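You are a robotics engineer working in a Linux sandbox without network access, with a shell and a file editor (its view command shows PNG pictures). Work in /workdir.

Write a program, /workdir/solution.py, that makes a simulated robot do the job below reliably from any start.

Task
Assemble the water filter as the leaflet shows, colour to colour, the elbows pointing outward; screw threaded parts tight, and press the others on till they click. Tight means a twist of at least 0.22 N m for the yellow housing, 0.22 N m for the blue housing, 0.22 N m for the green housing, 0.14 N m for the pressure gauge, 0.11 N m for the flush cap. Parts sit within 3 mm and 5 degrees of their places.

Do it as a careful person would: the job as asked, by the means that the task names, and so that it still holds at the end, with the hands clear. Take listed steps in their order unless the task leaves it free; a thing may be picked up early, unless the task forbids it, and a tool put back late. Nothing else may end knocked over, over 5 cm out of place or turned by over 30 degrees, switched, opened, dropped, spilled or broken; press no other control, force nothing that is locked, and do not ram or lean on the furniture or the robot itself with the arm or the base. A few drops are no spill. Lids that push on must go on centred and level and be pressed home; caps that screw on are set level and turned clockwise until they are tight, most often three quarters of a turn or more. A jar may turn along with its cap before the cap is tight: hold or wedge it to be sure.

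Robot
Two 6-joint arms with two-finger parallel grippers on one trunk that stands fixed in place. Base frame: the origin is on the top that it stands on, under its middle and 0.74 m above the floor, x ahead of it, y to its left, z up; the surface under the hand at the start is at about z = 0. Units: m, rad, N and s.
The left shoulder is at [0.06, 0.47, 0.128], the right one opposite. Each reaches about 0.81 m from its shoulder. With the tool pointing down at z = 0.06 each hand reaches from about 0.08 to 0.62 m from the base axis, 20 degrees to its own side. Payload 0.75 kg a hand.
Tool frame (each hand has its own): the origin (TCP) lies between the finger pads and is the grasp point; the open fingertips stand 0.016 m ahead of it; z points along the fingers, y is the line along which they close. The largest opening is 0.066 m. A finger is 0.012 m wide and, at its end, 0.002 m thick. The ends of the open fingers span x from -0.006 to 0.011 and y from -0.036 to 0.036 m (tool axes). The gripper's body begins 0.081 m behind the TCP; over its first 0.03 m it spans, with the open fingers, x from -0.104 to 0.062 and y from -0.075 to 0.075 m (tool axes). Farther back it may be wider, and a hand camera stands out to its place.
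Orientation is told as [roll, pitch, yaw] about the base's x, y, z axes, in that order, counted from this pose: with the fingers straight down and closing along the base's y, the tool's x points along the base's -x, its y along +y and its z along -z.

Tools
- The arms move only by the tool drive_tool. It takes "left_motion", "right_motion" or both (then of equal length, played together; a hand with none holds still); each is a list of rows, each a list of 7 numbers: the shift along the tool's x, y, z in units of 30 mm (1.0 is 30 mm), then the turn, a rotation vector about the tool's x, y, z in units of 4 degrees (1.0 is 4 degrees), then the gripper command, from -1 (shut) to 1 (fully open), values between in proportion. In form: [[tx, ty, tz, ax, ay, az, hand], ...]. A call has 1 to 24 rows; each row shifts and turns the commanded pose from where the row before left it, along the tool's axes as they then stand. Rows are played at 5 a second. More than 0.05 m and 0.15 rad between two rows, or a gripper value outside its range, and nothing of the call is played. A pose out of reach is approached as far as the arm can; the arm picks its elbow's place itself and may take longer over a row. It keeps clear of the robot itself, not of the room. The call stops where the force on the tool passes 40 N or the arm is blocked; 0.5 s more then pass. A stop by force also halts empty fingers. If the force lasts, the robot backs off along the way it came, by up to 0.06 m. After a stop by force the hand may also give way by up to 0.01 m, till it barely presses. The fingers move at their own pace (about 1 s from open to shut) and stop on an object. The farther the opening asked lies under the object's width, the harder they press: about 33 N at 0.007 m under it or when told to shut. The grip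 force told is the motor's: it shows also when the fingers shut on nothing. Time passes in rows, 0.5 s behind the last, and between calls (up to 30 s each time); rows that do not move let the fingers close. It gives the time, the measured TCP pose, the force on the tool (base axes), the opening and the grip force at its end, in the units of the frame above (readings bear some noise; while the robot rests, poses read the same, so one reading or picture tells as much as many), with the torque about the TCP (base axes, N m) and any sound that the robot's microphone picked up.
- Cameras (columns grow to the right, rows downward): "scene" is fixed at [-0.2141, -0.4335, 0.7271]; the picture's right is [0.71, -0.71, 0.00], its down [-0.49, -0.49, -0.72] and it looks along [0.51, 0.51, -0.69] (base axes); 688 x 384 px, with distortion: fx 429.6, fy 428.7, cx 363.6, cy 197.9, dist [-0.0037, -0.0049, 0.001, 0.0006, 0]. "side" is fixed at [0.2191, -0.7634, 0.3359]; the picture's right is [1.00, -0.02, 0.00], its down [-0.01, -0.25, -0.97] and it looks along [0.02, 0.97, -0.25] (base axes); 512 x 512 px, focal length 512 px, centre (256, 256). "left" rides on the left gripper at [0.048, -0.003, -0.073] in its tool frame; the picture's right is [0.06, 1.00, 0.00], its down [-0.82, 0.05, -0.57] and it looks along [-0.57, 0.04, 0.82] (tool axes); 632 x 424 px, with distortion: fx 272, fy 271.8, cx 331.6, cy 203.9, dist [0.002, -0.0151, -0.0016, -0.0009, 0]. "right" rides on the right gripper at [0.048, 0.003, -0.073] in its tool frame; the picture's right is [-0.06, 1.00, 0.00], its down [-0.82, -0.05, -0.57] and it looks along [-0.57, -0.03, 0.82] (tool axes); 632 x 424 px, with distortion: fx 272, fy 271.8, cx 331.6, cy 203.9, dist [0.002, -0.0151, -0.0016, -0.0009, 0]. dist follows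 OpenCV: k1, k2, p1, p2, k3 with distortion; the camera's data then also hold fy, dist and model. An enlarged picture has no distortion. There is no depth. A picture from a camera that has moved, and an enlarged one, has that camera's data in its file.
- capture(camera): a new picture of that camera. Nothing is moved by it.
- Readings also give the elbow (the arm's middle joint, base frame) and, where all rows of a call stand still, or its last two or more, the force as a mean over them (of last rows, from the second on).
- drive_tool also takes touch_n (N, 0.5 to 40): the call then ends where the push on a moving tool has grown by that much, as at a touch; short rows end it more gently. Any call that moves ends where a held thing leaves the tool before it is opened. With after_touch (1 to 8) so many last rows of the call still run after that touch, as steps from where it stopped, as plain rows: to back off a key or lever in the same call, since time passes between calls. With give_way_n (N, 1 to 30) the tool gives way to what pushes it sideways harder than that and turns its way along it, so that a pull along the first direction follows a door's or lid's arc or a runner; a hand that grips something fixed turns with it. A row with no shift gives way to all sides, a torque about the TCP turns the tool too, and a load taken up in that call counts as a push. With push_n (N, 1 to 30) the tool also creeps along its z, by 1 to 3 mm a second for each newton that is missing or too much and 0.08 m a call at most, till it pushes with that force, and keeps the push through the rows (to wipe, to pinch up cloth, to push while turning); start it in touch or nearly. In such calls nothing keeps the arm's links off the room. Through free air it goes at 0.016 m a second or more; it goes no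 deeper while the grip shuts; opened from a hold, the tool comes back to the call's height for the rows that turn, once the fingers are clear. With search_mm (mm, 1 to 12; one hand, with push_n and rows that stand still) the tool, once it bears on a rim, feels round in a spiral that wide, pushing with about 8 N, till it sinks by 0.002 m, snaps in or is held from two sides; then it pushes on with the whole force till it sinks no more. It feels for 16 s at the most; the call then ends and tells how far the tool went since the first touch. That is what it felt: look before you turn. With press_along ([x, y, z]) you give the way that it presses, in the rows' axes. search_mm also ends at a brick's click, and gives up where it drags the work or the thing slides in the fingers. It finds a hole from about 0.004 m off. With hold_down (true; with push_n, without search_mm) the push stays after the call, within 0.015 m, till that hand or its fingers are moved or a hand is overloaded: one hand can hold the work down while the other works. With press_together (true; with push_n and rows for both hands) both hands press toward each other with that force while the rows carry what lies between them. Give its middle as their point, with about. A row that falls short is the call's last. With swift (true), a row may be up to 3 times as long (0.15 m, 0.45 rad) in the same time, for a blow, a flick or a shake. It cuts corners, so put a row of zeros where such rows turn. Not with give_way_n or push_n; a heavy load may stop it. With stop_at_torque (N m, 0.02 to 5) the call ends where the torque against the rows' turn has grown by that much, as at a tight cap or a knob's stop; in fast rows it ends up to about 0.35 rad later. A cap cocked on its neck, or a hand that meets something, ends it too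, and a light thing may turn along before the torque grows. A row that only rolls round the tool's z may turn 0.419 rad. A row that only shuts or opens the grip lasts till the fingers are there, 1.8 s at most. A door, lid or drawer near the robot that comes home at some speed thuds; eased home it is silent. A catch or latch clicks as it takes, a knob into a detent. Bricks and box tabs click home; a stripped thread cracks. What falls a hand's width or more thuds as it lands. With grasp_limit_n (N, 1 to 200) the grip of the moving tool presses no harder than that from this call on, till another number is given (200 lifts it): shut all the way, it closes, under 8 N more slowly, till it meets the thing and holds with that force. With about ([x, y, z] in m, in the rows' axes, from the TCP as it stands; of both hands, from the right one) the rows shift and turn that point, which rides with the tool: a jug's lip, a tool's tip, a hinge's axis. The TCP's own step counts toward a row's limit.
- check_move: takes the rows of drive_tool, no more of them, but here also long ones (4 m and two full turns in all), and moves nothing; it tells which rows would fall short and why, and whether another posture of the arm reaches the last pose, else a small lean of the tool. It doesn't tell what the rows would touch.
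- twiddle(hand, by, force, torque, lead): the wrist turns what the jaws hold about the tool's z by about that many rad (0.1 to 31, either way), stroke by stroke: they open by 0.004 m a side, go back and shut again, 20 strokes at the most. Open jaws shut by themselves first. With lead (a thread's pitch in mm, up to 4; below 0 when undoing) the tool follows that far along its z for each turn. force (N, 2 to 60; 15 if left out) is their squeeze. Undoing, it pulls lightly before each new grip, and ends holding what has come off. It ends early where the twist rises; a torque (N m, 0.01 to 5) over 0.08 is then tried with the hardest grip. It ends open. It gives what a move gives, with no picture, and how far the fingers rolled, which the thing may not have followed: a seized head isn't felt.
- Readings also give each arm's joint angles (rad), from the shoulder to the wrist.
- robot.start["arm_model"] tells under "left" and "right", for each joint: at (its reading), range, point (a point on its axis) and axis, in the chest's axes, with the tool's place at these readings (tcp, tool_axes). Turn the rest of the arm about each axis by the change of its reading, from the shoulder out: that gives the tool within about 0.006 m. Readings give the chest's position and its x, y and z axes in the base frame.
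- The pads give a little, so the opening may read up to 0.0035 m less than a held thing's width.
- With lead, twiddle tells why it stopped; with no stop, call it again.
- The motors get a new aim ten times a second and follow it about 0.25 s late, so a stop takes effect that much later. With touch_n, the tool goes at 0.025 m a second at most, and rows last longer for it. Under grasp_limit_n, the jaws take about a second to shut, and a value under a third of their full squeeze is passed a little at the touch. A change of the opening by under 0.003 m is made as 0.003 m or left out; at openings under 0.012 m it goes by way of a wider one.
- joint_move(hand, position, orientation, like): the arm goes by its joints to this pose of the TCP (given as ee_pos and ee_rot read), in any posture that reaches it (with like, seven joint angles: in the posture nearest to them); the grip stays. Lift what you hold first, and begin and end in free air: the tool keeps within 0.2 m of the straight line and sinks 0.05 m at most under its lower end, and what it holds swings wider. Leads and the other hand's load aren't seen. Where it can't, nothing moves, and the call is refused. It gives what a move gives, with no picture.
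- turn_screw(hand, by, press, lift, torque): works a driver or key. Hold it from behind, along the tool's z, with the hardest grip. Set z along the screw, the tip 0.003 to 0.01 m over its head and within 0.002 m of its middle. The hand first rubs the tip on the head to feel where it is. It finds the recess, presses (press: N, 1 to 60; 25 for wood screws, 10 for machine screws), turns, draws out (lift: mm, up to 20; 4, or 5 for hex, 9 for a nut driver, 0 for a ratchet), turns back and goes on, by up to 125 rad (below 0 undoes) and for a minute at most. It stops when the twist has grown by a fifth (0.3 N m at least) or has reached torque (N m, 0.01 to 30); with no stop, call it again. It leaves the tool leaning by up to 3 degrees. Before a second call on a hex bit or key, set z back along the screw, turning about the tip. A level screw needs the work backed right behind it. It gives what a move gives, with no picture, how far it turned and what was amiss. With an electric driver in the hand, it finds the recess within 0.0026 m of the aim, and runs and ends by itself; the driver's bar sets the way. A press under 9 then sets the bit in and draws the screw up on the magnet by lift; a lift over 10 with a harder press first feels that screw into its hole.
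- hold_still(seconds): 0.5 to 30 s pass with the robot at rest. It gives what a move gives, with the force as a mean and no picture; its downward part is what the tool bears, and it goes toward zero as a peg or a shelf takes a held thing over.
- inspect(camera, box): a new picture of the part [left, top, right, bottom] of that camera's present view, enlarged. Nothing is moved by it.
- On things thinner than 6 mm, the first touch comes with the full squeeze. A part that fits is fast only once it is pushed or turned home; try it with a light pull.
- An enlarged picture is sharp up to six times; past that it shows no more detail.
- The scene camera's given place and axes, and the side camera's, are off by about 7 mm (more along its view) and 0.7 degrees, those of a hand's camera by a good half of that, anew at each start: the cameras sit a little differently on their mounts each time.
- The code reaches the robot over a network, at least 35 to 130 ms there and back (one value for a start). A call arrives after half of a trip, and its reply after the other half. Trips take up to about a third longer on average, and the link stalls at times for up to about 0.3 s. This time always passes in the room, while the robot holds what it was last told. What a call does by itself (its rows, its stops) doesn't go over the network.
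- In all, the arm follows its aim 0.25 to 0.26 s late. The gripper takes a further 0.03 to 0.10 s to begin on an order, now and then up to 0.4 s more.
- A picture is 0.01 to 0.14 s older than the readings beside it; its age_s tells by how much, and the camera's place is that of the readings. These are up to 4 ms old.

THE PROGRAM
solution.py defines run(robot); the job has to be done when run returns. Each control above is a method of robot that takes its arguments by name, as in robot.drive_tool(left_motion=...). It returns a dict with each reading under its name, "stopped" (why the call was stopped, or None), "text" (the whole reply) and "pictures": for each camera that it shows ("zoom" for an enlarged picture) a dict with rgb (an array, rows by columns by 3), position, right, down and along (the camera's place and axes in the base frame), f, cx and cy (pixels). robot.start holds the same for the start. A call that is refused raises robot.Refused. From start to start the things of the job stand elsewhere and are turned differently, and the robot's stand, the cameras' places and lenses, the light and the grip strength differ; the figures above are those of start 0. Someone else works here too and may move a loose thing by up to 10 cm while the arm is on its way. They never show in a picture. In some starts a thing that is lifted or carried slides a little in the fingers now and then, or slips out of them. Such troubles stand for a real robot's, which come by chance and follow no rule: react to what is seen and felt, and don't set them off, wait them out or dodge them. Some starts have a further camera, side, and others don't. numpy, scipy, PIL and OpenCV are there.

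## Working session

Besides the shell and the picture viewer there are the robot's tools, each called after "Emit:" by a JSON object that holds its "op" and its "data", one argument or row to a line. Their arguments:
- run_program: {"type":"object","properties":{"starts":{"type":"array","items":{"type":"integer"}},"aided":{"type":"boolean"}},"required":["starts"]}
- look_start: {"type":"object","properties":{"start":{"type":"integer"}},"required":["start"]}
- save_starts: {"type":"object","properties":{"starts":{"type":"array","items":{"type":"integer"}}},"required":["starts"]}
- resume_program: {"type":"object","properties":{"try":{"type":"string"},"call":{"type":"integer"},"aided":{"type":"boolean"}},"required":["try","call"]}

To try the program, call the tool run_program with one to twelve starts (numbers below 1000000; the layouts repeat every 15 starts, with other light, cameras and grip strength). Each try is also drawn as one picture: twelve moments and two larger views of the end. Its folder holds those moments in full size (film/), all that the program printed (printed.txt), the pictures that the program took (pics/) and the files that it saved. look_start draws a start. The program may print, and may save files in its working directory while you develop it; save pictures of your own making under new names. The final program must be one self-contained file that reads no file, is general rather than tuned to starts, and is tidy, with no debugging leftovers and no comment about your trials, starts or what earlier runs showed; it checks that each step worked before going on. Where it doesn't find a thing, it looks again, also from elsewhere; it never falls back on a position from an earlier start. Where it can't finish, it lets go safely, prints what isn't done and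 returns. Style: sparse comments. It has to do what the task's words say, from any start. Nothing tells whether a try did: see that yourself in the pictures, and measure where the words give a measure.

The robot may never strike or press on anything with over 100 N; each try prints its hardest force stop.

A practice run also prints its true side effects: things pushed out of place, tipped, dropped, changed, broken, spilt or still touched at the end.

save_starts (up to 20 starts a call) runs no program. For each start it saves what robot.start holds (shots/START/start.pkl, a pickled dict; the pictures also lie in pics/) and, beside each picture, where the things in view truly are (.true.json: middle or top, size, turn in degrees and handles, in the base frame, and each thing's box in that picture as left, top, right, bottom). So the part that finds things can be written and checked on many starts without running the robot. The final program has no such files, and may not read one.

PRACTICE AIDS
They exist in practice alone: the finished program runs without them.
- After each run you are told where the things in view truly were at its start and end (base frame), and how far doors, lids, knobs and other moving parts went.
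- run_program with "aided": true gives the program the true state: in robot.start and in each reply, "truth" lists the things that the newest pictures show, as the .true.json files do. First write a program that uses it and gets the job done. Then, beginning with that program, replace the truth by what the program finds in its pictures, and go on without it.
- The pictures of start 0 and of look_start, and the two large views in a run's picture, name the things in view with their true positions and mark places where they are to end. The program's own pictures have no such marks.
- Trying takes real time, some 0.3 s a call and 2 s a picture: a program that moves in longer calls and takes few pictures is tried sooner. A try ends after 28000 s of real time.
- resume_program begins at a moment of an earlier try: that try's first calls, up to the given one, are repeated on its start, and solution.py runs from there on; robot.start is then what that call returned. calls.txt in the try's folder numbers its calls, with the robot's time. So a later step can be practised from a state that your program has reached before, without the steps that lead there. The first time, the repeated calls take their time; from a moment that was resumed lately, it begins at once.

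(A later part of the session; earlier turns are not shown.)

```bash
cd /workdir && cat src/10_base.py src/20_arm.py
```

```text
"""Assembles the water filter: seal rings, cartridges, housings, vent caps, gauge and flush cap, tap grip and elbows."""
import cv2
import numpy as np
from scipy.spatial import ConvexHull
from scipy.spatial.transform import Rotation

X, Y, Z = np.eye(3)
DOWN = np.diag([-1.0, 1.0, -1.0])
SIDES = {'left': 1, 'right': -1}
MAX_OPEN = 0.066
TIP = 0.016
PAD = 0.010 * Z


class Trouble(Exception):
    """A step that did not work."""


def norm(v):
    return float(np.linalg.norm(v))


def first_item(pair):
    return pair[0]


def unit(v):
    return v / np.maximum(np.linalg.norm(v, axis=-1, keepdims=True), 1e-12)


def turn(vector):
    return cv2.Rodrigues(np.asarray(vector, float))[0]


def unturn(matrix):
    return Rotation.from_matrix(matrix).as_rotvec()


def wrap(angle, period=2 * np.pi):
    return (angle + period / 2) % period - period / 2


def heading(angle):
    angle = np.asarray(angle, float)
    return np.stack([np.cos(angle), np.sin(angle), 0 * angle], -1)


def bearing(v):
    return float(np.arctan2(v[1], v[0]))


def lattice(xs, ys, zs):
    return np.stack(np.meshgrid(xs, ys, zs, indexing='ij'), -1).reshape(-1, 3).astype(float)


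def circles(radius, heights, count=14):
    return np.concatenate([radius * heading(np.arange(count) * 2 * np.pi / count) + Z * z for z in heights])


class Pose:
    """A rigid frame: position p, axes in the columns of R."""

    def __init__(self, p=(0, 0, 0), R=np.eye(3)):
        self.p, self.R = np.array(p, float), np.array(R, float)

    def __matmul__(self, other):
        return Pose(self(other.p), self.R @ other.R)

    def __call__(self, points):
        return np.asarray(points, float) @ self.R.T + self.p

    @property
    def inv(self):
        return Pose(-self.R.T @ self.p, self.R.T)

    @property
    def tilt(self):
        return float(np.arccos(np.clip(self.R[2, 2], -1, 1)))

    def moved(self, shift):
        return Pose(self.p + shift, self.R)

    def nudged(self, twist):
        return Pose(self.p + twist[:3], turn(twist[3:]) @ self.R)

    def minus(self, other):
        return np.r_[self.p - other.p, unturn(self.R @ other.R.T)]

    def spun(self, centre, vector):
        spin = turn(vector)
        return Pose(centre + spin @ (self.p - centre), spin @ self.R)


def tool_axes(yaw, lean=0.0):
    """Fingers down, the camera's far side toward yaw; lean swings the fingertips that way."""
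    return turn(Z * yaw) @ turn(-Y * lean) @ DOWN


class Chain:
    """Kinematics of one arm: base yaw, shoulder, elbow and a three-axis wrist."""
    USED = [0, 1, 3, 4, 5, 6]

    def __init__(self, model, chest):
        points = np.array(model['point'])[self.USED] + chest
        upper = points[2] - points[1]
        self.shoulder, self.range = points[1], np.array(model['range'])[self.USED]
        self.spin = np.sign(model['axis'][0][2])
        self.upper, self.fore, self.hand = norm(upper), norm(points[4] - points[2]), norm(model['tcp'] + chest - points[4])
        self.bend = np.arctan2(upper @ heading(self.spin * model['at'][0]), upper[2]) - model['at'][1]

    def links(self, q):
        """The tool's pose, each joint's axis and a point on it."""
        base = turn(Z * self.spin * q[0])
        fore = base @ turn(Y * (q[1] + q[2]))
        roll = fore @ turn(Z * self.spin * q[3])
        hand = roll @ turn(Y * q[4]) @ turn(Z * self.spin * q[5])
        elbow = self.shoulder + self.upper * base @ [np.sin(q[1] + self.bend), 0, np.cos(q[1] + self.bend)]
        wrist = elbow + self.fore * fore[:, 2]
        axes = [self.spin * Z, base[:, 1], base[:, 1], self.spin * fore[:, 2], roll[:, 1], self.spin * hand[:, 2]]
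        return Pose(wrist + self.hand * hand[:, 2], hand), np.array(axes), np.array([self.shoulder] * 2 + [elbow] + [wrist] * 3)

    def pose(self, q):
        return self.links(q)[0]

    def jacobian(self, q, point=None):
        tool, axes, points = self.links(q)
        return np.r_[np.cross(axes, (tool.p if point is None else point) - points).T, axes.T]

    def solve(self, goal):
        span = goal.p - self.hand * goal.R[:, 2] - self.shoulder
        fold = np.arccos(np.clip((span @ span - self.upper ** 2 - self.fore ** 2) / (2 * self.upper * self.fore), -1, 1))
        pitch = np.arctan2(norm(span[:2]), span[2]) - np.arctan2(self.fore * np.sin(fold), self.upper + self.fore * np.cos(fold))
        M = (turn(Z * bearing(span)) @ turn(Y * (pitch + fold))).T @ goal.R
        return np.array([self.spin * bearing(span), pitch - self.bend, fold + self.bend, self.spin * np.arctan2(M[1, 2], M[0, 2]),
                         np.arccos(np.clip(M[2, 2], -1, 1)), self.spin * np.arctan2(M[2, 1], -M[2, 0])])

    def stretch(self, q):
        return self.upper * np.sin(q[1] + self.bend) + self.fore * np.sin(q[1] + q[2])

    def slack(self, q):
        """How far the joints are from their stops and from singular postures."""
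        return min((q - self.range[:, 0]).min() - 0.1, (self.range[:, 1] - q).min() - 0.1, q[2] - 0.55, q[4] - 0.3, 4 * (self.stretch(q) - 0.08))


class Arm:
    """Drives one hand to true poses, allowing for joint offsets, sag and friction."""
    FRICTION = np.array([2.5, 13, 7, 3, 3.3, 2.8]) * 1e-3
    STIFFNESS = np.array([43, 265, 227, 10, 37, 10.0])

    def __init__(self, robot, side):
        self.robot, self.side, self.sign = robot, side, SIDES[side]
        self.chain = Chain(robot.start['arm_model'][side], np.array(robot.start['chest position']))
        self.offsets = np.zeros(6)
        self.mount = None
        self.fix = np.zeros(6)
        self.width, self.heard = MAX_OPEN, ''
        self.read(robot.start)
        self.leads = np.array([-self.FRICTION, self.FRICTION])
        self.reset_aim()

    def read(self, reply):
        self.reply = reply
        self.told = Pose(reply[self.side + '_ee_pos'], Rotation.from_euler('xyz', reply[self.side + '_ee_rot']).as_matrix() @ DOWN)
        self.q = self.chain.solve(self.told)
        self.opening = reply[self.side + '_opening']
        self.heard += str(reply.get('heard', ''))

    def tool_at(self, q):
        return self.chain.pose(q + self.offsets).nudged(self.fix)

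    def joints_for(self, goal):
        return self.chain.solve(goal.nudged(-self.fix)) - self.offsets

    @property
    def tool(self):
        return self.tool_at(self.q)

    @property
    def force(self):
        return np.array(self.reply.get(self.side + '_mean force', self.reply[self.side + '_ft_force']))

    def sag(self, q):
        return np.array([0, -0.06 * self.chain.stretch(q), 0, 0, 0, 0])

    def row(self, shift=(0, 0, 0), spin=(0, 0, 0)):
        grip = np.clip(2 * self.width / MAX_OPEN - 1, -1, 1)
        return [float(v) for v in (*np.divide(shift, 0.03), *np.degrees(spin) / 4, grip)]

    def command(self, aims, rest=0, **options):
        """Sends the joints' aims as rows; False if the arm fell short or stopped at a torque."""
        rows, last = [], self.chain.pose(self.aim)
        for aim in aims:
            step = last.inv @ self.chain.pose(aim)
            count = 1 + int(max(norm(step.p) / 0.045, norm(unturn(step.R)) / 0.14))
            for part in np.linspace(self.aim, aim, count + 1)[1:]:
                step, last = last.inv @ self.chain.pose(part), self.chain.pose(part)
                rows.append(self.row(step.p, unturn(step.R)))
            self.aim = aim
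        rows += [self.row()] * rest
        for i in range(0, len(rows), 24):
            reply = self.robot.drive_tool(**{self.side + '_motion': rows[i:i + 24]}, **options)
            self.read(reply)
            if reply['stopped'] or 'out of reach' in reply['text']:
                self.reset_aim()
                if reply['stopped'] and 'torque grew' not in reply['stopped']:
                    raise Trouble('the hand was stopped')
                return False
        return True

    def allows(self, pose):
        """Whether the robot comes down to a pose, with a little to spare, or stops short of its own body."""
        pose = pose.moved(0.002 * (unit((self.chain.shoulder - pose.p) * [1, 1, 0]) - Z))
        high, low = self.joints_for(Pose((*pose.p[:2], 0.17), pose.R)), self.joints_for(pose)
        poses = [self.chain.pose(q) for q in (*np.linspace(self.aim, high, 5), low + self.sag(low) + self.leads.mean(0))]
        steps = [a.inv @ b for a, b in zip(poses, poses[1:])]
        rows = [self.row(step.p, unturn(step.R)) for step in steps]
        return 'fall short' not in self.robot.check_move(**{self.side + '_motion': rows})['text']

    def reset_aim(self):
        """Rows are relative, so the commanded pose is set anew wherever it is not known."""
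        self.aim = self.q + self.sag(self.q) + self.leads.mean(0)
        pose = self.chain.pose(self.aim)
        angles = Rotation.from_matrix(pose.R @ DOWN).as_euler('xyz')
        self.read(self.robot.joint_move(hand=self.side, position=pose.p.tolist(), orientation=angles.tolist(),
                                        like=np.insert(self.aim, 2, 0).tolist()))

    def follow(self, way, touching=False, **options):
        """Runs the joints through the given places, each led by its friction and sag."""
        aims, last, run = [], self.q, np.zeros(6)
        lead = np.clip(self.aim - self.q - self.sag(self.q), *self.leads)
        for q in way:
            step, last = q - last, q
            run = np.where(step * run < 0, step, run + step)
            lead = np.where(np.abs(step) > 3e-4, np.where(step > 0, self.leads[1], self.leads[0]), lead)
            aims.append(q + self.sag(q) + lead)
        if not self.command(aims, **options):
            return False
        if not touching and self.chain.stretch(last) > 0.15:
            short = last - self.q
            self.leads += short * np.where(np.abs(short) > 0.012, 0.8, np.clip(np.abs(run) / 0.02, 0, 0.4))
            self.leads[(run > 0).astype(int), np.arange(6)] += 0.15 * np.clip(short, -0.004, 0.004) * (np.abs(run) > 0.02)
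        return True

    def give(self, q, point):
        """How far to aim the joints beyond their places for each newton that a point of the tool is to press down."""
        return -self.chain.jacobian(q, self.chain.pose(q)(point))[2] / self.STIFFNESS

    def push(self, q, point, force):
        lead = self.give(q, point)
        sliding = np.clip(lead / 2e-4, -1, 1) * np.diff(self.leads, axis=0)[0] / 2
        return self.command([q + self.sag(q) + self.leads.mean(0) + sliding + lead * force], rest=2)

    def relax(self):
        self.command([self.q + self.sag(self.q) + self.leads.mean(0)])

    def line(self, goal, pace=0.025, start=None):
        start = start or self.tool
        gap = goal.minus(start)
        count = int(np.ceil(max(1, norm(gap[:3]) / pace, norm(gap[3:]) / 0.1)))
        return [self.joints_for(start.nudged(gap * part)) for part in np.linspace(0, 1, count + 1)[1:]]

    def swing(self, start, end):
        """A way that is straight in the joints."""
        count = 1 + int(np.abs(end - start).max() / 0.11)
        while True:
            way = np.linspace(start, end, count + 1)
            poses = [self.chain.pose(q) for q in way]
            longest = max(max(norm(a.p - b.p) / 0.033, norm(a.R - b.R) / 0.16) for a, b in zip(poses, poses[1:]))
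            if longest <= 1:
                return list(way[1:])
            count = int(count * longest) + 1

    def within_reach(self, pose, pivot):
        """Leans a pose about a point until the arm reaches it; None if it never does."""
        axis = unit(np.cross(pose.p - self.chain.shoulder, Z))
        for angle in np.arange(0, 0.9, 0.06):
            leaning = pose.spun(pivot, axis * angle)
            if self.chain.slack(self.joints_for(leaning)) > 0:
                return leaning
        return None

    def move(self, goal, pace=0.025, **options):
        self.follow(self.line(goal, pace), **options)

    def lower(self, goal, point, tolerance=0.0006, rise=0.01):
        """Comes down to a pose, each joint from the same side, until a point of the tool is on it."""
        q = self.joints_for(goal)
        up = self.joints_for(goal.moved(Z * rise)) - q
        up = np.copysign(np.maximum(np.abs(up), rise * np.array([0.9, 1.2, 1.2, 1.5, 1.5, 1.2])), np.where(np.abs(up) < 1e-3, 1, up))
        for attempt in range(6):
            if not self.follow(self.line(self.tool_at(q + up), 0.012) + [q + up * part for part in (1, 0.6, 0.25, 0)], touching=True):
                up = up / 3
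                continue
            miss = goal(point) - self.tool(point)
            log('      lower', miss * 1000, (q - self.q) * 1000)
            if norm(miss[:2]) < tolerance * (1 + 0.15 * attempt) and abs(miss[2]) < 0.001 + tolerance:
                return
            self.leads += np.clip(q - self.q, -0.008, 0.008) * (0.5 if attempt else 0.9)

    @property
    def twist(self):
        """The clockwise torque that the hand puts on what it holds."""
        return self.reply[self.side + '_torque'][2]

    def jaws(self, width, limit=200, wait=1):
        self.width = width
        self.read(self.robot.drive_tool(**{self.side + '_motion': [self.row()] * wait}, grasp_limit_n=limit))
        return self.opening
```

```bash
cd /workdir && cat src/30_vision.py
```

```text
# Colours relative to the manifold's white.
COLOURS = {'yellow': [(0.97, 0.80, 0.26), (0.80, 0.58, 0.15)], 'orange': [(0.92, 0.46, 0.19), (0.75, 0.31, 0.11)],
           'red': [(0.85, 0.17, 0.16), (0.55, 0.09, 0.07)], 'green': [(0.22, 0.60, 0.35), (0.18, 0.42, 0.19)],
           'teal': [(0.17, 0.62, 0.62), (0.18, 0.45, 0.40)], 'blue': [(0.20, 0.40, 0.73), (0.20, 0.30, 0.46)],
           'wood': [(0.91, 0.72, 0.47), (0.62, 0.45, 0.28)], 'plain': [(1, 1, 1), (0.8, 0.74, 0.68)]}
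# What gloss or shade may make of a colour.
AKIN = {'red': 'orange', 'orange': 'red', 'green': 'teal', 'teal': 'green', 'grey': 'black'}
HUES = unit(np.array([c for pair in COLOURS.values() for c in pair], np.float32))


def ramp(value, low, high):
    return np.clip((value - low) / (high - low), 0, 1)


def classify(rgb):
    """How much each colour of an array belongs to each named class."""
    near = unit(rgb + np.float32(0.004)) @ HUES.T
    weight = np.exp((near - near.max(-1, keepdims=True)) * 260)
    share = (weight[..., ::2] + weight[..., 1::2]) / weight.sum(-1, keepdims=True)
    level = rgb.max(-1)
    vivid = ramp(level - rgb.min(-1), 0.07, 0.13)
    black = (1 - ramp(level, 0.24, 0.34)) * (1 - vivid)
    out = {name: share[..., i] * (1 - black) for i, name in enumerate(COLOURS)}
    out.update(black=black, white=out['plain'] * ramp(level, 0.56, 0.70), grey=out['plain'] * (1 - ramp(level, 0.60, 0.74)))
    return out


class View:
    """An undistorted, white-balanced picture and the pose of its camera."""

    def __init__(self, picture, white=None):
        self.size = np.array(picture['rgb'].shape[1::-1])
        self.focal = np.array([picture['f'], picture.get('fy', picture['f'])])
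        self.centre = np.array([picture['cx'], picture['cy']]) - 0.5
        image = picture['rgb'].astype(np.float32)
        if 'dist' in picture:
            K = np.array([[self.focal[0], 0, self.centre[0]], [0, self.focal[1], self.centre[1]], [0, 0, 1]])
            maps = cv2.initUndistortRectifyMap(K, np.array(picture['dist'], float), None, K, tuple(self.size), cv2.CV_32FC1)
            image = np.maximum(cv2.remap(image, *maps, cv2.INTER_CUBIC, borderMode=cv2.BORDER_REPLICATE), 0)
        self.raw = image
        self.balance(self.guess_white() if white is None else white)
        axes = np.array([picture[k] for k in ('right', 'down', 'along')]).T
        self.pose = Pose(picture['position'], Rotation.from_matrix(axes).as_matrix())
        self.hidden = np.zeros(image.shape[:2], np.float32)

    def guess_white(self):
        pixels = self.raw[::3, ::3].reshape(-1, 3)
        return np.median(pixels[pixels.min(1) >= np.percentile(pixels.min(1), 98)], 0)

    def balance(self, white):
        self.white = np.array(white, np.float32)
        self.image = self.raw / self.white
        self._classes = None

    @property
    def classes(self):
        if self._classes is None:
            self._classes = {name: np.uint8(255 * layer) for name, layer in classify(cv2.GaussianBlur(self.image, (0, 0), 0.7)).items()}
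        return self._classes

    def project(self, points):
        local = (points - self.pose.p) @ self.pose.R
        return self.centre + self.focal * local[..., :2] / np.maximum(local[..., 2:], 0.004)

    def on_level(self, pixels, height):
        flat = (np.asarray(pixels, float) - self.centre) / self.focal
        rays = np.concatenate([flat, np.ones(flat.shape[:-1] + (1,))], -1) @ self.pose.R.T
        return self.pose.p + rays * (height - self.pose.p[2]) / np.minimum(rays[..., 2:], -0.02)

    def sample(self, layer, pixels, outside=0.0):
        grid = pixels.reshape(len(pixels), -1, 2).astype(np.float32)
        found = cv2.remap(layer, grid[..., 0], grid[..., 1], cv2.INTER_LINEAR, borderValue=(outside,) * 3)
        return found.reshape(pixels.shape[:-1] + layer.shape[2:])

    def free(self, pixels):
        return self.sample(self.hidden, pixels, 1.0) < 0.5

    def hide(self, points, margin=2):
        hull = cv2.convexHull(np.clip(self.project(points), -9000, 9000).astype(np.int32))
        cv2.fillConvexPoly(self.hidden, hull, 1.0)
        if margin:
            cv2.polylines(self.hidden, [hull], True, 1.0, 2 * margin)


class Outline:
    """Points on edges of a body, with each edge's direction, its outer side and the colours on both sides."""

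    def __init__(self):
        self.points, self.along, self.outward, self.inner, self.outer = [], [], [], [], []

    def add(self, points, along, outward, inner, outer=None, keep=None):
        keep = np.ones(len(points), bool) if keep is None else keep
        for store, value in ((self.points, points), (self.along, along), (self.outward, outward)):
            store.extend(np.broadcast_to(value, points.shape)[keep])
        self.inner += [inner] * int(keep.sum())
        self.outer += [outer] * int(keep.sum())
        return self

    def circle(self, centre, radius, inner, outer=None, count=48):
        out = heading(np.arange(count) * 2 * np.pi / count)
        return self.add(np.asarray(centre) + radius * out, np.cross(Z, out), out, inner, outer)


def find_edges(view, outline, pose, reach):
    """Searches across the predicted edges; gives body points, found pixels, normals and the number looked for."""
    if not outline.points:
        return np.zeros((0, 3)), np.zeros((0, 2)), np.zeros((0, 2)), 0
    points = np.array(outline.points)
    pixels = view.project(pose(points))
    along = unit(view.project(pose(points + 1e-4 * np.array(outline.along))) - pixels)
    normals = along[:, ::-1] * [1, -1]
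    out = view.project(pose(points + 1e-4 * np.array(outline.outward))) - pixels
    normals *= np.where((out * normals).sum(1) < 0, -1, 1)[:, None]
    steps = np.arange(-reach - 3, reach + 3.1, 0.5)
    track = pixels[:, None] + steps[:, None] * normals[:, None]
    profile, free = view.sample(view.image, track), view.free(track)
    before, after = (profile[:, :-12] + profile[:, 2:-10]) / 2, (profile[:, 12:] + profile[:, 10:-2]) / 2
    inner, outer = classify(before), classify(after)
    for side in (inner, outer):
        side.update({name: side[name] + side[other] for name, other in AKIN.items()})
    inner['hole'], outer['hole'] = ramp(after.sum(2) / (before.sum(2) + 0.01), 1.25, 1.7), np.zeros(before.shape[:2])
    match = np.zeros(before.shape[:2])
    for i, (a, b) in enumerate(zip(outline.inner, outline.outer)):
        match[i] = inner[a][i] * (outer[b][i] if b else 1 - outer[a][i] * (0.5 if a == 'grey' else 1))
    change = after - before
    contrast = np.linalg.norm(change, axis=2)
    slope = ((profile[:, 8:-4] - profile[:, 4:-8]) * unit(change)).sum(2)
    valid = free[:, :-12] & free[:, 12:] & (match > 0.35) & (contrast > 0.09) & (slope > 0.3 * contrast)
    score = valid * match * np.sqrt(np.maximum(slope, 0)) * (1 - 0.4 * np.abs(steps[6:-6]) / (reach + 1))
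    best, rows = score.argmax(1), np.arange(len(points))
    window = best[:, None] + np.arange(1, 12)
    rise = np.maximum((np.diff(profile[rows[:, None], window], axis=1) * change[rows, best][:, None]).sum(2), 0) ** 2 + 1e-12
    offset = (rise * (steps[window[:, 1:]] - 0.25)).sum(1) / rise.sum(1)
    found = score[rows, best] > 0
    visible = free[:, len(steps) // 2 - 5] & free[:, len(steps) // 2 + 5]
    return points[found], (pixels + offset[:, None] * normals)[found], normals[found], int(visible.sum())


class Fit:
    """A body's pose found from its edges. Twists are about the pivot, spread is the guess's uncertainty."""

    def __init__(self, view, shape, guess, spread, reaches=(8, 4, 2), pivot=None, axes=np.eye(3), start=None):
        pivot = guess.p if pivot is None else pivot
        to_body = guess.inv @ Pose(pivot)
        prior = np.kron(np.eye(2), axes.T) / np.array(spread)[:, None]
        frame, home = (start or guess) @ to_body, Pose(pivot)
        self.count, self.share, self.information = 0, 0.0, np.zeros((6, 6))
        for reach in reaches:
            pose = frame @ to_body.inv
            points, pixels, normals, wanted = find_edges(view, shape(pose.inv(view.pose.p)), pose, reach)
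            if len(points) < 6:
                self.count, self.share = 0, 0.0
                break
            for scale in np.geomspace(reach / 2, max(0.35, reach / 8), 5):
                world = (frame @ to_body.inv)(points)
                miss = ((pixels - view.project(world)) * normals).sum(1)
                local = (world - view.pose.p) @ view.pose.R
                gain = normals * view.focal / local[:, 2:]
                pull = np.c_[gain, -(gain * local[:, :2]).sum(1) / local[:, 2]] @ view.pose.R.T
                J = np.c_[pull, np.cross(world - frame.p, pull)]
                weight = 1 / (1 + (miss / scale) ** 2) ** 1.5 / max(scale, 0.6) ** 2
                self.information = J.T @ (J * weight[:, None])
                step = np.linalg.solve(self.information + prior.T @ prior, J.T @ (weight * miss) - prior.T @ prior @ frame.minus(home))
                frame = frame.nudged(step)
            self.inliers = points[np.abs(miss - J @ step) < 0.9]
            self.count = len(self.inliers)
            self.share = self.count / max(wanted, len(points), 1)
        self.pose = frame @ to_body.inv


def best_fit(view, shape, guess, spread, twists, **options):
    """Fits from several first guesses and keeps the one that meets the most edges."""
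    fits = [Fit(view, shape, guess, spread, (12, 6, 3, 2), start=guess.nudged(twist), **options) for twist in twists]
    return max(fits, key=lambda fit: fit.count)


DECK, RACK = 0.036, 0.027
NECKS = {'yellow': (0, 0.092), 'blue': (0, 0), 'green': (0, -0.092)}
PORTS = {'orange': (-0.072, 0.124), 'black': (-0.072, 0.062), 'white': (-0.072, 0), 'grey': (-0.072, -0.062), 'teal': (-0.072, -0.124)}
DISCS = Outline()
for _colour, _place in NECKS.items():
    DISCS.circle((*_place, DECK), 0.0339, _colour, 'white', 64)
for _colour, _place in PORTS.items():
    DISCS.circle((*_place, DECK), 0.0139, _colour, 'white', 32)


def blobs(layer, least):
    mask = cv2.morphologyEx((layer > 127).astype(np.uint8), cv2.MORPH_CLOSE, np.ones((5, 5), np.uint8))
    hulls = [cv2.convexHull(c) for c in cv2.findContours(mask, cv2.RETR_EXTERNAL, cv2.CHAIN_APPROX_SIMPLE)[0]]
    moments = [m for m in map(cv2.moments, hulls) if m['m00'] >= least]
    return [(m['m10'] / m['m00'], m['m01'] / m['m00']) for m in moments]


def balance_on_deck(view, manifold):
    spots = np.array([(x, y, DECK) for x in (-0.048, -0.040, 0.030) for y in np.linspace(-0.14, 0.14, 29)])
    pixels = view.project(manifold(spots))
    seen = view.sample(view.raw, pixels)[view.free(pixels)]
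    seen = seen[np.abs(unit(seen / view.white) - 3 ** -0.5).max(1) < 0.08]
    if len(seen) >= 12:
        view.balance(np.median(seen[seen.sum(1) >= 0.8 * np.percentile(seen.sum(1), 80)], 0))


def search_manifold(view):
    """Finds the manifold anywhere in a picture from its blue and green discs."""
    spots = {c: [view.on_level(p, DECK) for p in blobs(view.classes[c], 60)] for c in ('blue', 'green')}
    best = None
    for blue in spots['blue']:
        for green in spots['green']:
            if abs(norm(blue - green) - 0.092) < 0.025:
                guess = Pose(blue * [1, 1, 0], turn(Z * (bearing(blue - green) - np.pi / 2)))
                fit = Fit(view, lambda eye: DISCS, guess, [0.01] * 3 + [0.05] * 3, (14, 10, 7, 4, 2), guess((0, 0, DECK)))
                if fit.count > 70 and fit.share > 0.3 and (best is None or fit.count > best.count):
                    best = fit
    return best and best.pose


class Calibration:
    """Finds the manifold's place, the joints' offsets and the cameras' mounts from views of the manifold."""
    ARM_SPREAD = np.array([0.03, 0.015, 0.015, 0.05, 0.04, 0.05] + [0.0045] * 3 + [0.008] * 3)

    def __init__(self, arms):
        self.arms, self.manifold, self.views = list(arms), None, []
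        self.mounts = [arm.mount for arm in self.arms]
        self.values = np.zeros((len(self.arms), 12))

    def add(self, arm, camera, information):
        """camera: its pose in the manifold's frame."""
        noise = np.linalg.inv(information + np.eye(6)) + np.diag([0.0005] * 3 + [0.0015] * 3) ** 2
        self.views.append((self.arms.index(arm), arm.q.copy(), camera, np.linalg.cholesky(np.linalg.inv(noise)).T))
        for _ in range(3):
            self.improve()

    def improve(self):
        size = 4 + self.values.size
        weights = np.r_[1, 1, 1 / 0.003, 1, np.tile(1 / self.ARM_SPREAD, len(self.arms))]
        rows, misses = [np.diag(weights)], [-weights * np.r_[0, 0, self.manifold.p[2], 0, self.values.ravel()]]
        for index, q, seen, root in self.views:
            arm = self.arms[index]
            tool, seen = arm.chain.pose(q + arm.offsets), self.manifold @ seen
            camera = tool @ arm.mount
            J = np.zeros((6, size))
            J[:3, :3], J[:, 3] = -np.eye(3), -np.r_[np.cross(Z, seen.p - self.manifold.p), Z]
            J[:, 4 + 12 * index:16 + 12 * index] = np.c_[arm.chain.jacobian(q + arm.offsets, camera.p), np.kron(np.eye(2), tool.R)]
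            miss = root @ seen.minus(camera)
            trust = 1 / np.sqrt(1 + miss @ miss / 100)
            rows.append(trust * root @ J)
            misses.append(trust * miss)
        step = np.linalg.lstsq(np.concatenate(rows), np.concatenate(misses), rcond=None)[0]
        self.manifold = self.manifold.nudged(np.r_[step[:3], 0, 0, step[3]])
        self.values += step[4:].reshape(self.values.shape)
        for arm, mount, values in zip(self.arms, self.mounts, self.values):
            arm.offsets, arm.mount = values[:6].copy(), mount.nudged(values[6:])
```

```bash
cd /workdir && cat src/40_parts.py src/50_space.py src/55_survey.py
```

```text
class Lathe:
    """A turned piece: (radius, height) corners in mm from foot to top, each with the colour of the face after it."""

    def __init__(self, corners, pose=Pose()):
        self.corners = np.array([c[:2] for c in corners]) / 1000
        self.colours, self.pose = [c[2] for c in corners], pose
        self.faces = unit(np.diff(self.corners, axis=0))
        self.normals = self.faces[:, ::-1] * [1, -1]

    def contains(self, points):
        local = self.pose.inv(points)
        radius, inside = np.hypot(local[..., 0], local[..., 1]), np.zeros(points.shape[:-1], bool)
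        for (r0, z0), (r1, z1) in zip(self.corners, self.corners[1:]):
            if z1 > z0:
                inside |= (local[..., 2] > z0) & (local[..., 2] <= z1) & (radius < r0 + (r1 - r0) * (local[..., 2] - z0) / (z1 - z0) - 3e-4)
        return inside & (local[..., 2] > self.corners[0, 1] + 3e-4) & (local[..., 2] < self.corners[-1, 1] - 3e-4)

    def edges(self, eye):
        eye, R = self.pose.inv(eye), self.pose.R.T
        usable = [c is not None for c in self.colours]
        for i, (r, z) in enumerate(self.corners[1:-1]):
            count = int(np.clip(r * 6000, 28, 72))
            out = heading(np.arange(count) * 2 * np.pi / count)
            points = r * out + Z * z
            normals = [n[0] * out + n[1] * Z for n in self.normals[i:i + 2]]
            seen = [((eye - points) * n).sum(1) > 0 for n in normals]
            convex = self.faces[i + 1] @ self.normals[i] < -0.1
            for k in (0, 1):
                if usable[i + k]:
                    face = self.faces[i + k] * (1 - 2 * k)
                    other = self.colours[i + 1 - k]
                    rim = seen[k] & (~seen[1 - k] & convex | seen[1 - k] & (other != self.colours[i + k]) & (k == 0 or not usable[i]))
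                    yield self.pose(points[rim]), np.cross(Z, out[rim]) @ R, (face[0] * out[rim] + face[1] * Z) @ R, self.colours[i + k]
        for i, (nr, nz) in enumerate(self.normals):
            (r, z), length = self.corners[i], norm(self.corners[i + 1] - self.corners[i])
            cosine = (nr * r + nz * (z - eye[2])) / (nr * np.hypot(*eye[:2]) + 1e-12)
            if usable[i] and abs(cosine) < 1 and length > 0.0035:
                for out in heading(bearing(eye) + np.arccos(cosine) * np.array([1, -1])):
                    face = self.faces[i, 0] * out + self.faces[i, 1] * Z
                    points = r * out + Z * z + np.arange(0.001, length - 0.0005, 0.0015)[:, None] * face
                    yield self.pose(points), np.tile(face @ R, (len(points), 1)), np.tile((nr * out + nz * Z) @ R, (len(points), 1)), self.colours[i]


class Washer:
    def __init__(self, inner, outer, thickness, colour):
        self.radii, self.thickness, self.colour = (inner, outer), thickness, colour

    def contains(self, points):
        radius = np.hypot(points[..., 0], points[..., 1])
        return (radius > self.radii[0] + 3e-4) & (radius < self.radii[1] - 3e-4) & (np.abs(points[..., 2] - 0.002) < 0.001)

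    def edges(self, eye):
        out = heading(np.arange(72) * np.pi / 36)
        core, along = np.mean(self.radii) * out + Z * 0.002, np.cross(Z, out)
        for side in (1, -1):
            outward = side * unit(np.cross(along, eye - core))
            wide = np.sign((outward * out).sum(1))[:, None] * out * np.diff(self.radii)
            yield core + (wide + np.sign(outward[:, 2:]) * Z * self.thickness) / 2, along, outward, self.colour


class Block:
    """A box with rounded edges."""

    def __init__(self, centre, half, rounding, colour):
        self.centre, self.half, self.rounding, self.colour = np.array(centre), np.array(half), rounding, colour

    def contains(self, points):
        return np.linalg.norm(np.maximum(np.abs(points - self.centre) - self.half + self.rounding, 0), axis=-1) < self.rounding - 3e-4

    def edges(self, eye):
        core, axes = self.half - self.rounding, np.eye(3)
        for i in range(3):
            for a, b in ((a * axes[i - 1], b * axes[i - 2]) for a in (1, -1) for b in (1, -1)):
                corner = self.centre + (a + b) * core
                outward = unit(np.cross(axes[i], eye - corner))
                outward *= np.sign(outward @ (a + b))
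                if min(outward @ a, outward @ b) > 0:
                    points = corner + self.rounding * outward + np.arange(-core[i], core[i], 0.0012)[:, None] * axes[i]
                    yield points, np.tile(axes[i], (len(points), 1)), np.tile(outward, (len(points), 1)), self.colour


class Shape:
    """A part's looks and how it is held. Its origin is the middle of its foot; a spout or blade lies along x.

    level: the height of its most telling cross-section. sway: how far it may swing between the pads. ease: how far
    the hand may lean with it. falls: each way it can lie, as its tilt and the side that it tilts to, in degrees.
    """

    def __init__(self, pieces, colour, radius, height, level, hold, width=None, boxes=None, period=0, sway=0.06, ease=0.35, falls=()):
        self.pieces, self.colour, self.radius, self.height, self.level, self.hold = pieces, colour, radius, height, level, hold
        self.width, self.period, self.sway, self.ease = width or 2 * radius, period, sway, ease
        self.opening = min(MAX_OPEN, self.width + 0.02)
        self.boxes = boxes or [((0, 0, 0), (0, 0, height), radius)]
        self.skin = np.concatenate([circles(swell, np.linspace(low[2], high[2], 2 + int((high[2] - low[2]) / 0.025))) + (x, 0, 0)
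                                    for low, high, swell in self.boxes for x in {low[0], high[0]}])
        self.span, self.middle = np.hypot(*self.skin[:, :2].T).max(), Z * height / 2
        across = np.arange(-self.span, self.span, 0.001)
        cloud = lattice(across, across, np.arange(0.0005, height, 0.001))
        cloud = cloud[self.contains(cloud)]
        self.hull = cloud[ConvexHull(cloud).vertices]
        self.rests = [Pose()] + [self.resting(turn(Y * tilt) @ turn(-Z * side)) for tilt, side in np.radians(falls)]

    def resting(self, R):
        """The pose with these axes that lies on a floor, its middle over the origin."""
        return Pose(-R @ self.middle * [1, 1, 0] + Z * (0.0005 - (self.hull @ R[2]).min()), R)

    def turns(self, rest, step):
        """The turns about the upright that make a resting part look different."""
        return np.arange(0, (2 * np.pi if np.sin(rest.tilt) > 0.1 else self.period or step) - 1e-6, step)

    def contains(self, points):
        return np.any([piece.contains(points) for piece in self.pieces], axis=0)

    def __call__(self, eye):
        outline = Outline()
        for piece in self.pieces:
            for points, along, outward, colour in piece.edges(eye):
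                if len(points):
                    ray = points[:, None] + np.r_[1:12, 12:110:4][:, None] / 1000 * unit(eye - points)[:, None]
                    outline.add(points, along, outward, colour, keep=~self.contains(ray).any(1))
        return outline

    def hand(self, yaw, lean, aside=0.0):
        """The tool's pose, in the part's frame, for a grip."""
        return Pose(Z * self.hold + heading(yaw) * 0.003 * (lean < 0), tool_axes(yaw, lean)) @ Pose(Y * aside - PAD)


def cartridge(c):
    band = {'yellow': 'white', 'blue': 'black', 'green': None}[c]
    body = Lathe([(0, 0, c), (15.9, 0, c), (15.9, 20.5, band), (15.9, 39.7, c), (15.9, 69.8, band), (15.9, 86, c), (15.9, 95, c),
                  (12.8, 100, c), (0, 100, c)])
    return Shape([body], c, 0.016, 0.1, 0.093, 0.042, ease=0.1, falls=[(90, 0)])


def housing(c):
    cap = Lathe([(0, 99, c), (26.6, 99, c), (26.6, 111.3, c), (24.6, 115.8, c), (0, 115.8, c)])
    nipple = Lathe([(0, 116, None), (4, 116, 'white'), (4, 124.8, 'white'), (3, 125.8, 'white'), (0, 125.8, None)])
    collar = Lathe([(0, 0, None), (26.8, 0, c), (26.8, 21, None), (0, 21, None)])
    boxes = [((0, 0, 0), (0, 0, 0.116), 0.027), ((0, 0, 0.116), (0, 0, 0.126), 0.004)]
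    return Shape([cap, nipple, collar], c, 0.027, 0.126, 0.11, 0.107, boxes=boxes, sway=0.004, ease=0.05, falls=[(90, 0)])


def elbow(c):
    spout = Lathe([(0, 9, c), (6.4, 9, c), (6.4, 20.3, None), (5.8, 20.3, 'white'), (5.8, 23.8, 'white'), (0, 23.8, None)],
                  Pose(Z * 0.027, turn(Y * np.pi / 2)))
    body = Lathe([(0, 0, c), (11.6, 0, c), (11.6, 17, c), (10.5, 17, c), (10.5, 33.8, c), (8.4, 37, c), (0, 37, c)])
    boxes = [((0, 0, 0), (0, 0, 0.037), 0.012), ((0.017, 0, 0.02), (0.017, 0, 0.034), 0.008)]
    return Shape([body, spout], c, 0.012, 0.037, 0.027, 0.025, 0.021, boxes, 2 * np.pi, 0.03, falls=[(95, 80), (95, -80), (180, 0)])


def knob(c, radius, height, bevel, hold):
    body = Lathe([(0, 0, 'hole'), (4, 0, c), (radius, 0, c), (radius, height - bevel, c), (radius - bevel, height, c), (0, height, c)])
    return Shape([body], c, radius / 1000, height / 1000, 0.77 * height / 1000, hold, sway=0.02, falls=[(90, 0), (180, 0)])


def gauge():
    body = Lathe([(0, 0, None), (12, 0, None), (12, 15, 'grey'), (20, 15, 'grey'), (20, 32, None), (18, 32, 'white'), (0, 32, None)])
    return Shape([body], 'plain', 0.02, 0.032, 0.0315, 0.024, sway=0.02, falls=[(64, 0), (90, 0), (180, 0)])


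def tap():
    hub = Lathe([(0, 0, 'black'), (11.7, 0, 'black'), (11.7, 16.2, 'black'), (0, 16.2, None)])
    blade = Block((0, 0, 0.0231), (0.0197, 0.0058, 0.0069), 0.003, 'black')
    boxes = [((0, 0, 0), (0, 0, 0.017), 0.012), ((-0.015, 0, 0.017), (0.015, 0, 0.03), 0.006)]
    return Shape([hub, blade], 'black', 0.012, 0.03, 0.025, 0.026, 0.012, boxes, np.pi, 0.03, falls=[(114, 90), (90, 69), (90, -69), (63, 0), (180, 0)])


RING = Shape([Washer(0.0221, 0.0274, 0.0031, 'black')], 'black', 0.0275, 0.004, 0.002, 0.0045, 0.005)
SHAPES = {'seal ring': RING, 'vent cap': knob('red', 8.7, 17, 1.7, 0.011), 'flush cap': knob('grey', 12.7, 22, 3.2, 0.013),
          'pressure gauge': gauge(), 'tap grip': tap(), 'orange elbow': elbow('orange'), 'teal elbow': elbow('teal')}
for _colour in NECKS:
    SHAPES[_colour + ' cartridge'], SHAPES[_colour + ' housing'] = cartridge(_colour), housing(_colour)


class Part:
    def __init__(self, name, pose=None):
        self.name, self.shape, self.pose, self.seat = name, SHAPES[name], pose, None

    @property
    def fallen(self):
        return self.shape is not RING and self.pose.tilt > 0.5

    @property
    def opening(self):
        return min(MAX_OPEN, 2 * self.shape.span + 0.02) if self.fallen else self.shape.opening

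    @property
    def solids(self):
        return [solid(self.pose, *box) for box in self.shape.boxes]

    @property
    def middle(self):
        return self.pose(self.shape.middle)

    @property
    def floor(self):
        return self.pose(self.shape.hull)[:, 2].min() - 0.0005


def finger_points(opening):
    """Corners of both fingers in the tool's frame."""
    sections = [(0.0065, 0, 0.003, TIP + 0.0005), (0.018, 0.002, 0.017, -0.014), (0.03, 0.004, 0.026, -0.046), (0.025, 0.004, 0.028, -0.075)]
    one = np.array([(s * half, opening / 2 + y, z) for half, *ys, z in sections for y in ys for s in (1, -1)])
    return one, one * [1, -1, 1]


def solid(pose, low, high, radius=0.0):
    """A box between two corners, swollen sideways by a radius."""
    return pose @ Pose(np.add(low, high) / 2), np.subtract(high, low) / 2, radius


def post(pose, radius, low, high):
    return solid(pose, (0, 0, low), (0, 0, high), radius)


PALM = np.concatenate([lattice((-0.02, 0, 0.02), np.linspace(-0.076, 0.076, 15), [-0.081]),
                       lattice((-0.02, 0.02), (-0.076, -0.055, 0.055, 0.076), [-0.098]),
                       lattice((-0.035, 0.035), np.linspace(-0.035, 0.035, 5), [-0.094]),
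                       lattice((0.04, 0.062), np.linspace(-0.02, 0.02, 4), (-0.074, -0.097)),
                       lattice(np.linspace(-0.117, -0.045, 7), (-0.026, -0.009, 0.009, 0.026), [-0.102]),
                       lattice([-0.12], (-0.026, 0, 0.026), (-0.125, -0.15)), circles(0.04, (-0.12, -0.15, -0.18, -0.21), 10)])


def hand_points(opening):
    """The hand's surface in the tool's frame; the last eight points are the fingertips."""
    sections = np.array([finger.reshape(4, 4, 3) for finger in finger_points(opening)]).transpose(1, 0, 2, 3).reshape(4, 8, 3)
    edges = [np.linspace(sections[i], sections[i - 1], 3, endpoint=False).reshape(-1, 3) for i in (3, 2, 1)]
    return np.concatenate([PALM, *edges, sections[0]])


class Space:
    """Obstacles. Fingertips may come close to the first few, which things stand on."""

    def __init__(self, floors, others):
        frames, self.halves, self.radii = zip(*floors, *others)
        self.axes = np.concatenate([f.R for f in frames], 1)
        self.origins = np.concatenate([f.p @ f.R for f in frames])
        self.floors = len(floors)

    def gaps(self, points):
        x, y, z = (np.abs(points @ self.axes - self.origins).reshape(len(points), -1, 3) - self.halves).transpose(2, 0, 1)
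        side = np.hypot(np.maximum(x, 0), np.maximum(y, 0)) + np.minimum(np.maximum(x, y), 0) - self.radii
        return np.hypot(np.maximum(side, 0), np.maximum(z, 0)) + np.minimum(np.maximum(side, z), 0)

    def clearance(self, tool, points):
        gaps = self.gaps(tool(points))
        gaps[-24:, :self.floors] += 0.012
        return gaps.min()

    def route(self, arm, goal, points):
        """Joint places to a pose by the lowest way that is clear."""
        start, best = arm.tool, (-1, None)
        ends = [self.clearance(pose, points) for pose in (start, goal)]
        for level, back in [(level, back) for level in (0, 0.12, 0.17, 0.21, 0.25, 0.29, 0.33) for back in (0, 0.08)]:
            first, last = [arm.within_reach(p.moved(Z * max(0, level - p.p[2])), p.p * [1, 1, 0] + Z * max(level, p.p[2])) for p in (start, goal)]
            if first is None or last is None:
                continue
            stops = [arm.joints_for(first), arm.joints_for(last)]
            if back:
                middle = arm.tool_at(np.mean(stops, 0))
                stops.insert(1, arm.joints_for(middle.moved(back * unit(arm.chain.shoulder * [0, 1, 0] + 0.2 * X - middle.p * [1, 1, 0]))))
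            way = arm.line(first) if level > start.p[2] else []
            way += [q for a, b in zip([(way or [arm.q])[-1]] + stops[1:], stops[1:]) for q in arm.swing(a, b)]
            way += arm.line(goal, start=last) if level > goal.p[2] else []
            if min(arm.chain.slack(q) for q in way) < -0.09:
                continue
            poses = [arm.tool_at(q) for q in way]
            wanted = [min(0.022, *(gap + 0.25 * norm((pose.p - end.p)[:2]) - 0.002 for gap, end in zip(ends, (start, goal)))) for pose in poses]
            spare = min(self.clearance(pose, points) - gap for pose, gap in zip(poses, wanted))
            if spare >= 0:
                return way
            best = max(best, (spare, way), key=lambda option: option[0])
        if best[0] < -0.012:
            raise Trouble('no clear way')
        return best[1]


class Survey:
    """Several views laid over each other on level planes, where a part shows as its cross-section."""
    CELL = 0.002
    XS, YS = np.arange(-0.02, 0.76, CELL), np.arange(-0.56, 0.62, CELL)
    GRID = lattice(XS, YS, [0]).reshape(len(XS), len(YS), 3)

    def __init__(self, views):
        self.views = views

    def footprint(self, boxes, margin=0.0):
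        cells = np.zeros(self.GRID.shape[:2], bool)
        for box in boxes:
            cells |= Space([], [box]).gaps(self.GRID.reshape(-1, 3) + Z * box[0].p[2]).reshape(cells.shape) < margin
        return cells

    def plane(self, colour, height):
        total, weights = 0, 1.0
        for view in self.views:
            corner = self.GRID[0, 0] + Z * height - view.pose.p
            H = view.pose.R.T @ np.array([Y * self.CELL, X * self.CELL, corner]).T
            H[:2] = view.focal[:, None] * H[:2] + view.centre[:, None] * H[2]
            layers = np.dstack([view.classes[colour], np.uint8(255 * (1 - view.hidden))])
            seen = cv2.warpPerspective(layers, H, self.GRID.shape[1::-1], flags=cv2.WARP_INVERSE_MAP | cv2.INTER_LINEAR)
            x, y = self.XS[:, None] - view.pose.p[0], self.YS - view.pose.p[1]
            ahead = x * view.pose.R[0, 2] + y * view.pose.R[1, 2] + corner[2] * view.pose.R[2, 2] > 0
            weight = ahead * (seen[..., 1] > 250) / (x ** 2 + y ** 2 + corner[2] ** 2) ** 2
            total, weights = total + weight * seen[..., 0], weights + weight
        return np.float32(total / weights / 255)

    def matches(self, colour, height, inside, span, yaws, cells):
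        """The places and turns that fit a cross-section, best first, with their scores."""
        plane, steps = self.plane(colour, height), np.arange(-int(span / self.CELL) - 6, int(span / self.CELL) + 7) * self.CELL
        patch, scores = lattice(steps, steps, [0]).reshape(len(steps), -1, 3), []
        for yaw in yaws:
            core = np.uint8(inside(patch @ turn(Z * yaw)))
            gap = cv2.distanceTransform(1 - core, cv2.DIST_L2, 3)
            rim = (gap > 1.5) & (gap < 5)
            scores.append(cv2.filter2D(plane, -1, np.float32(core / core.sum() - rim / rim.sum())))
        score, which, found = np.max(scores, 0) * cells, np.argmax(scores, 0), []
        for _ in range(3):
            cell = np.unravel_index(score.argmax(), score.shape)
            found.append((float(score[cell]), Pose(self.GRID[cell], turn(Z * yaws[which[cell]]))))
            cv2.circle(score, (int(cell[1]), int(cell[0])), int(span / self.CELL), 0, -1)
        return found

    def places(self, shape, rest, floor, cells):
        """Where a part may be resting in a given way."""
        level = rest(shape.middle)[2] if rest.tilt else shape.level
        found = self.matches(shape.colour, floor + level, lambda points: shape.contains(rest.inv(points + Z * level)),
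                             max(shape.span, shape.height / 2 * np.sin(rest.tilt)), shape.turns(rest, np.pi / 18), cells)
        return [(score, pose.moved(Z * floor), rest) for score, pose in found]
```

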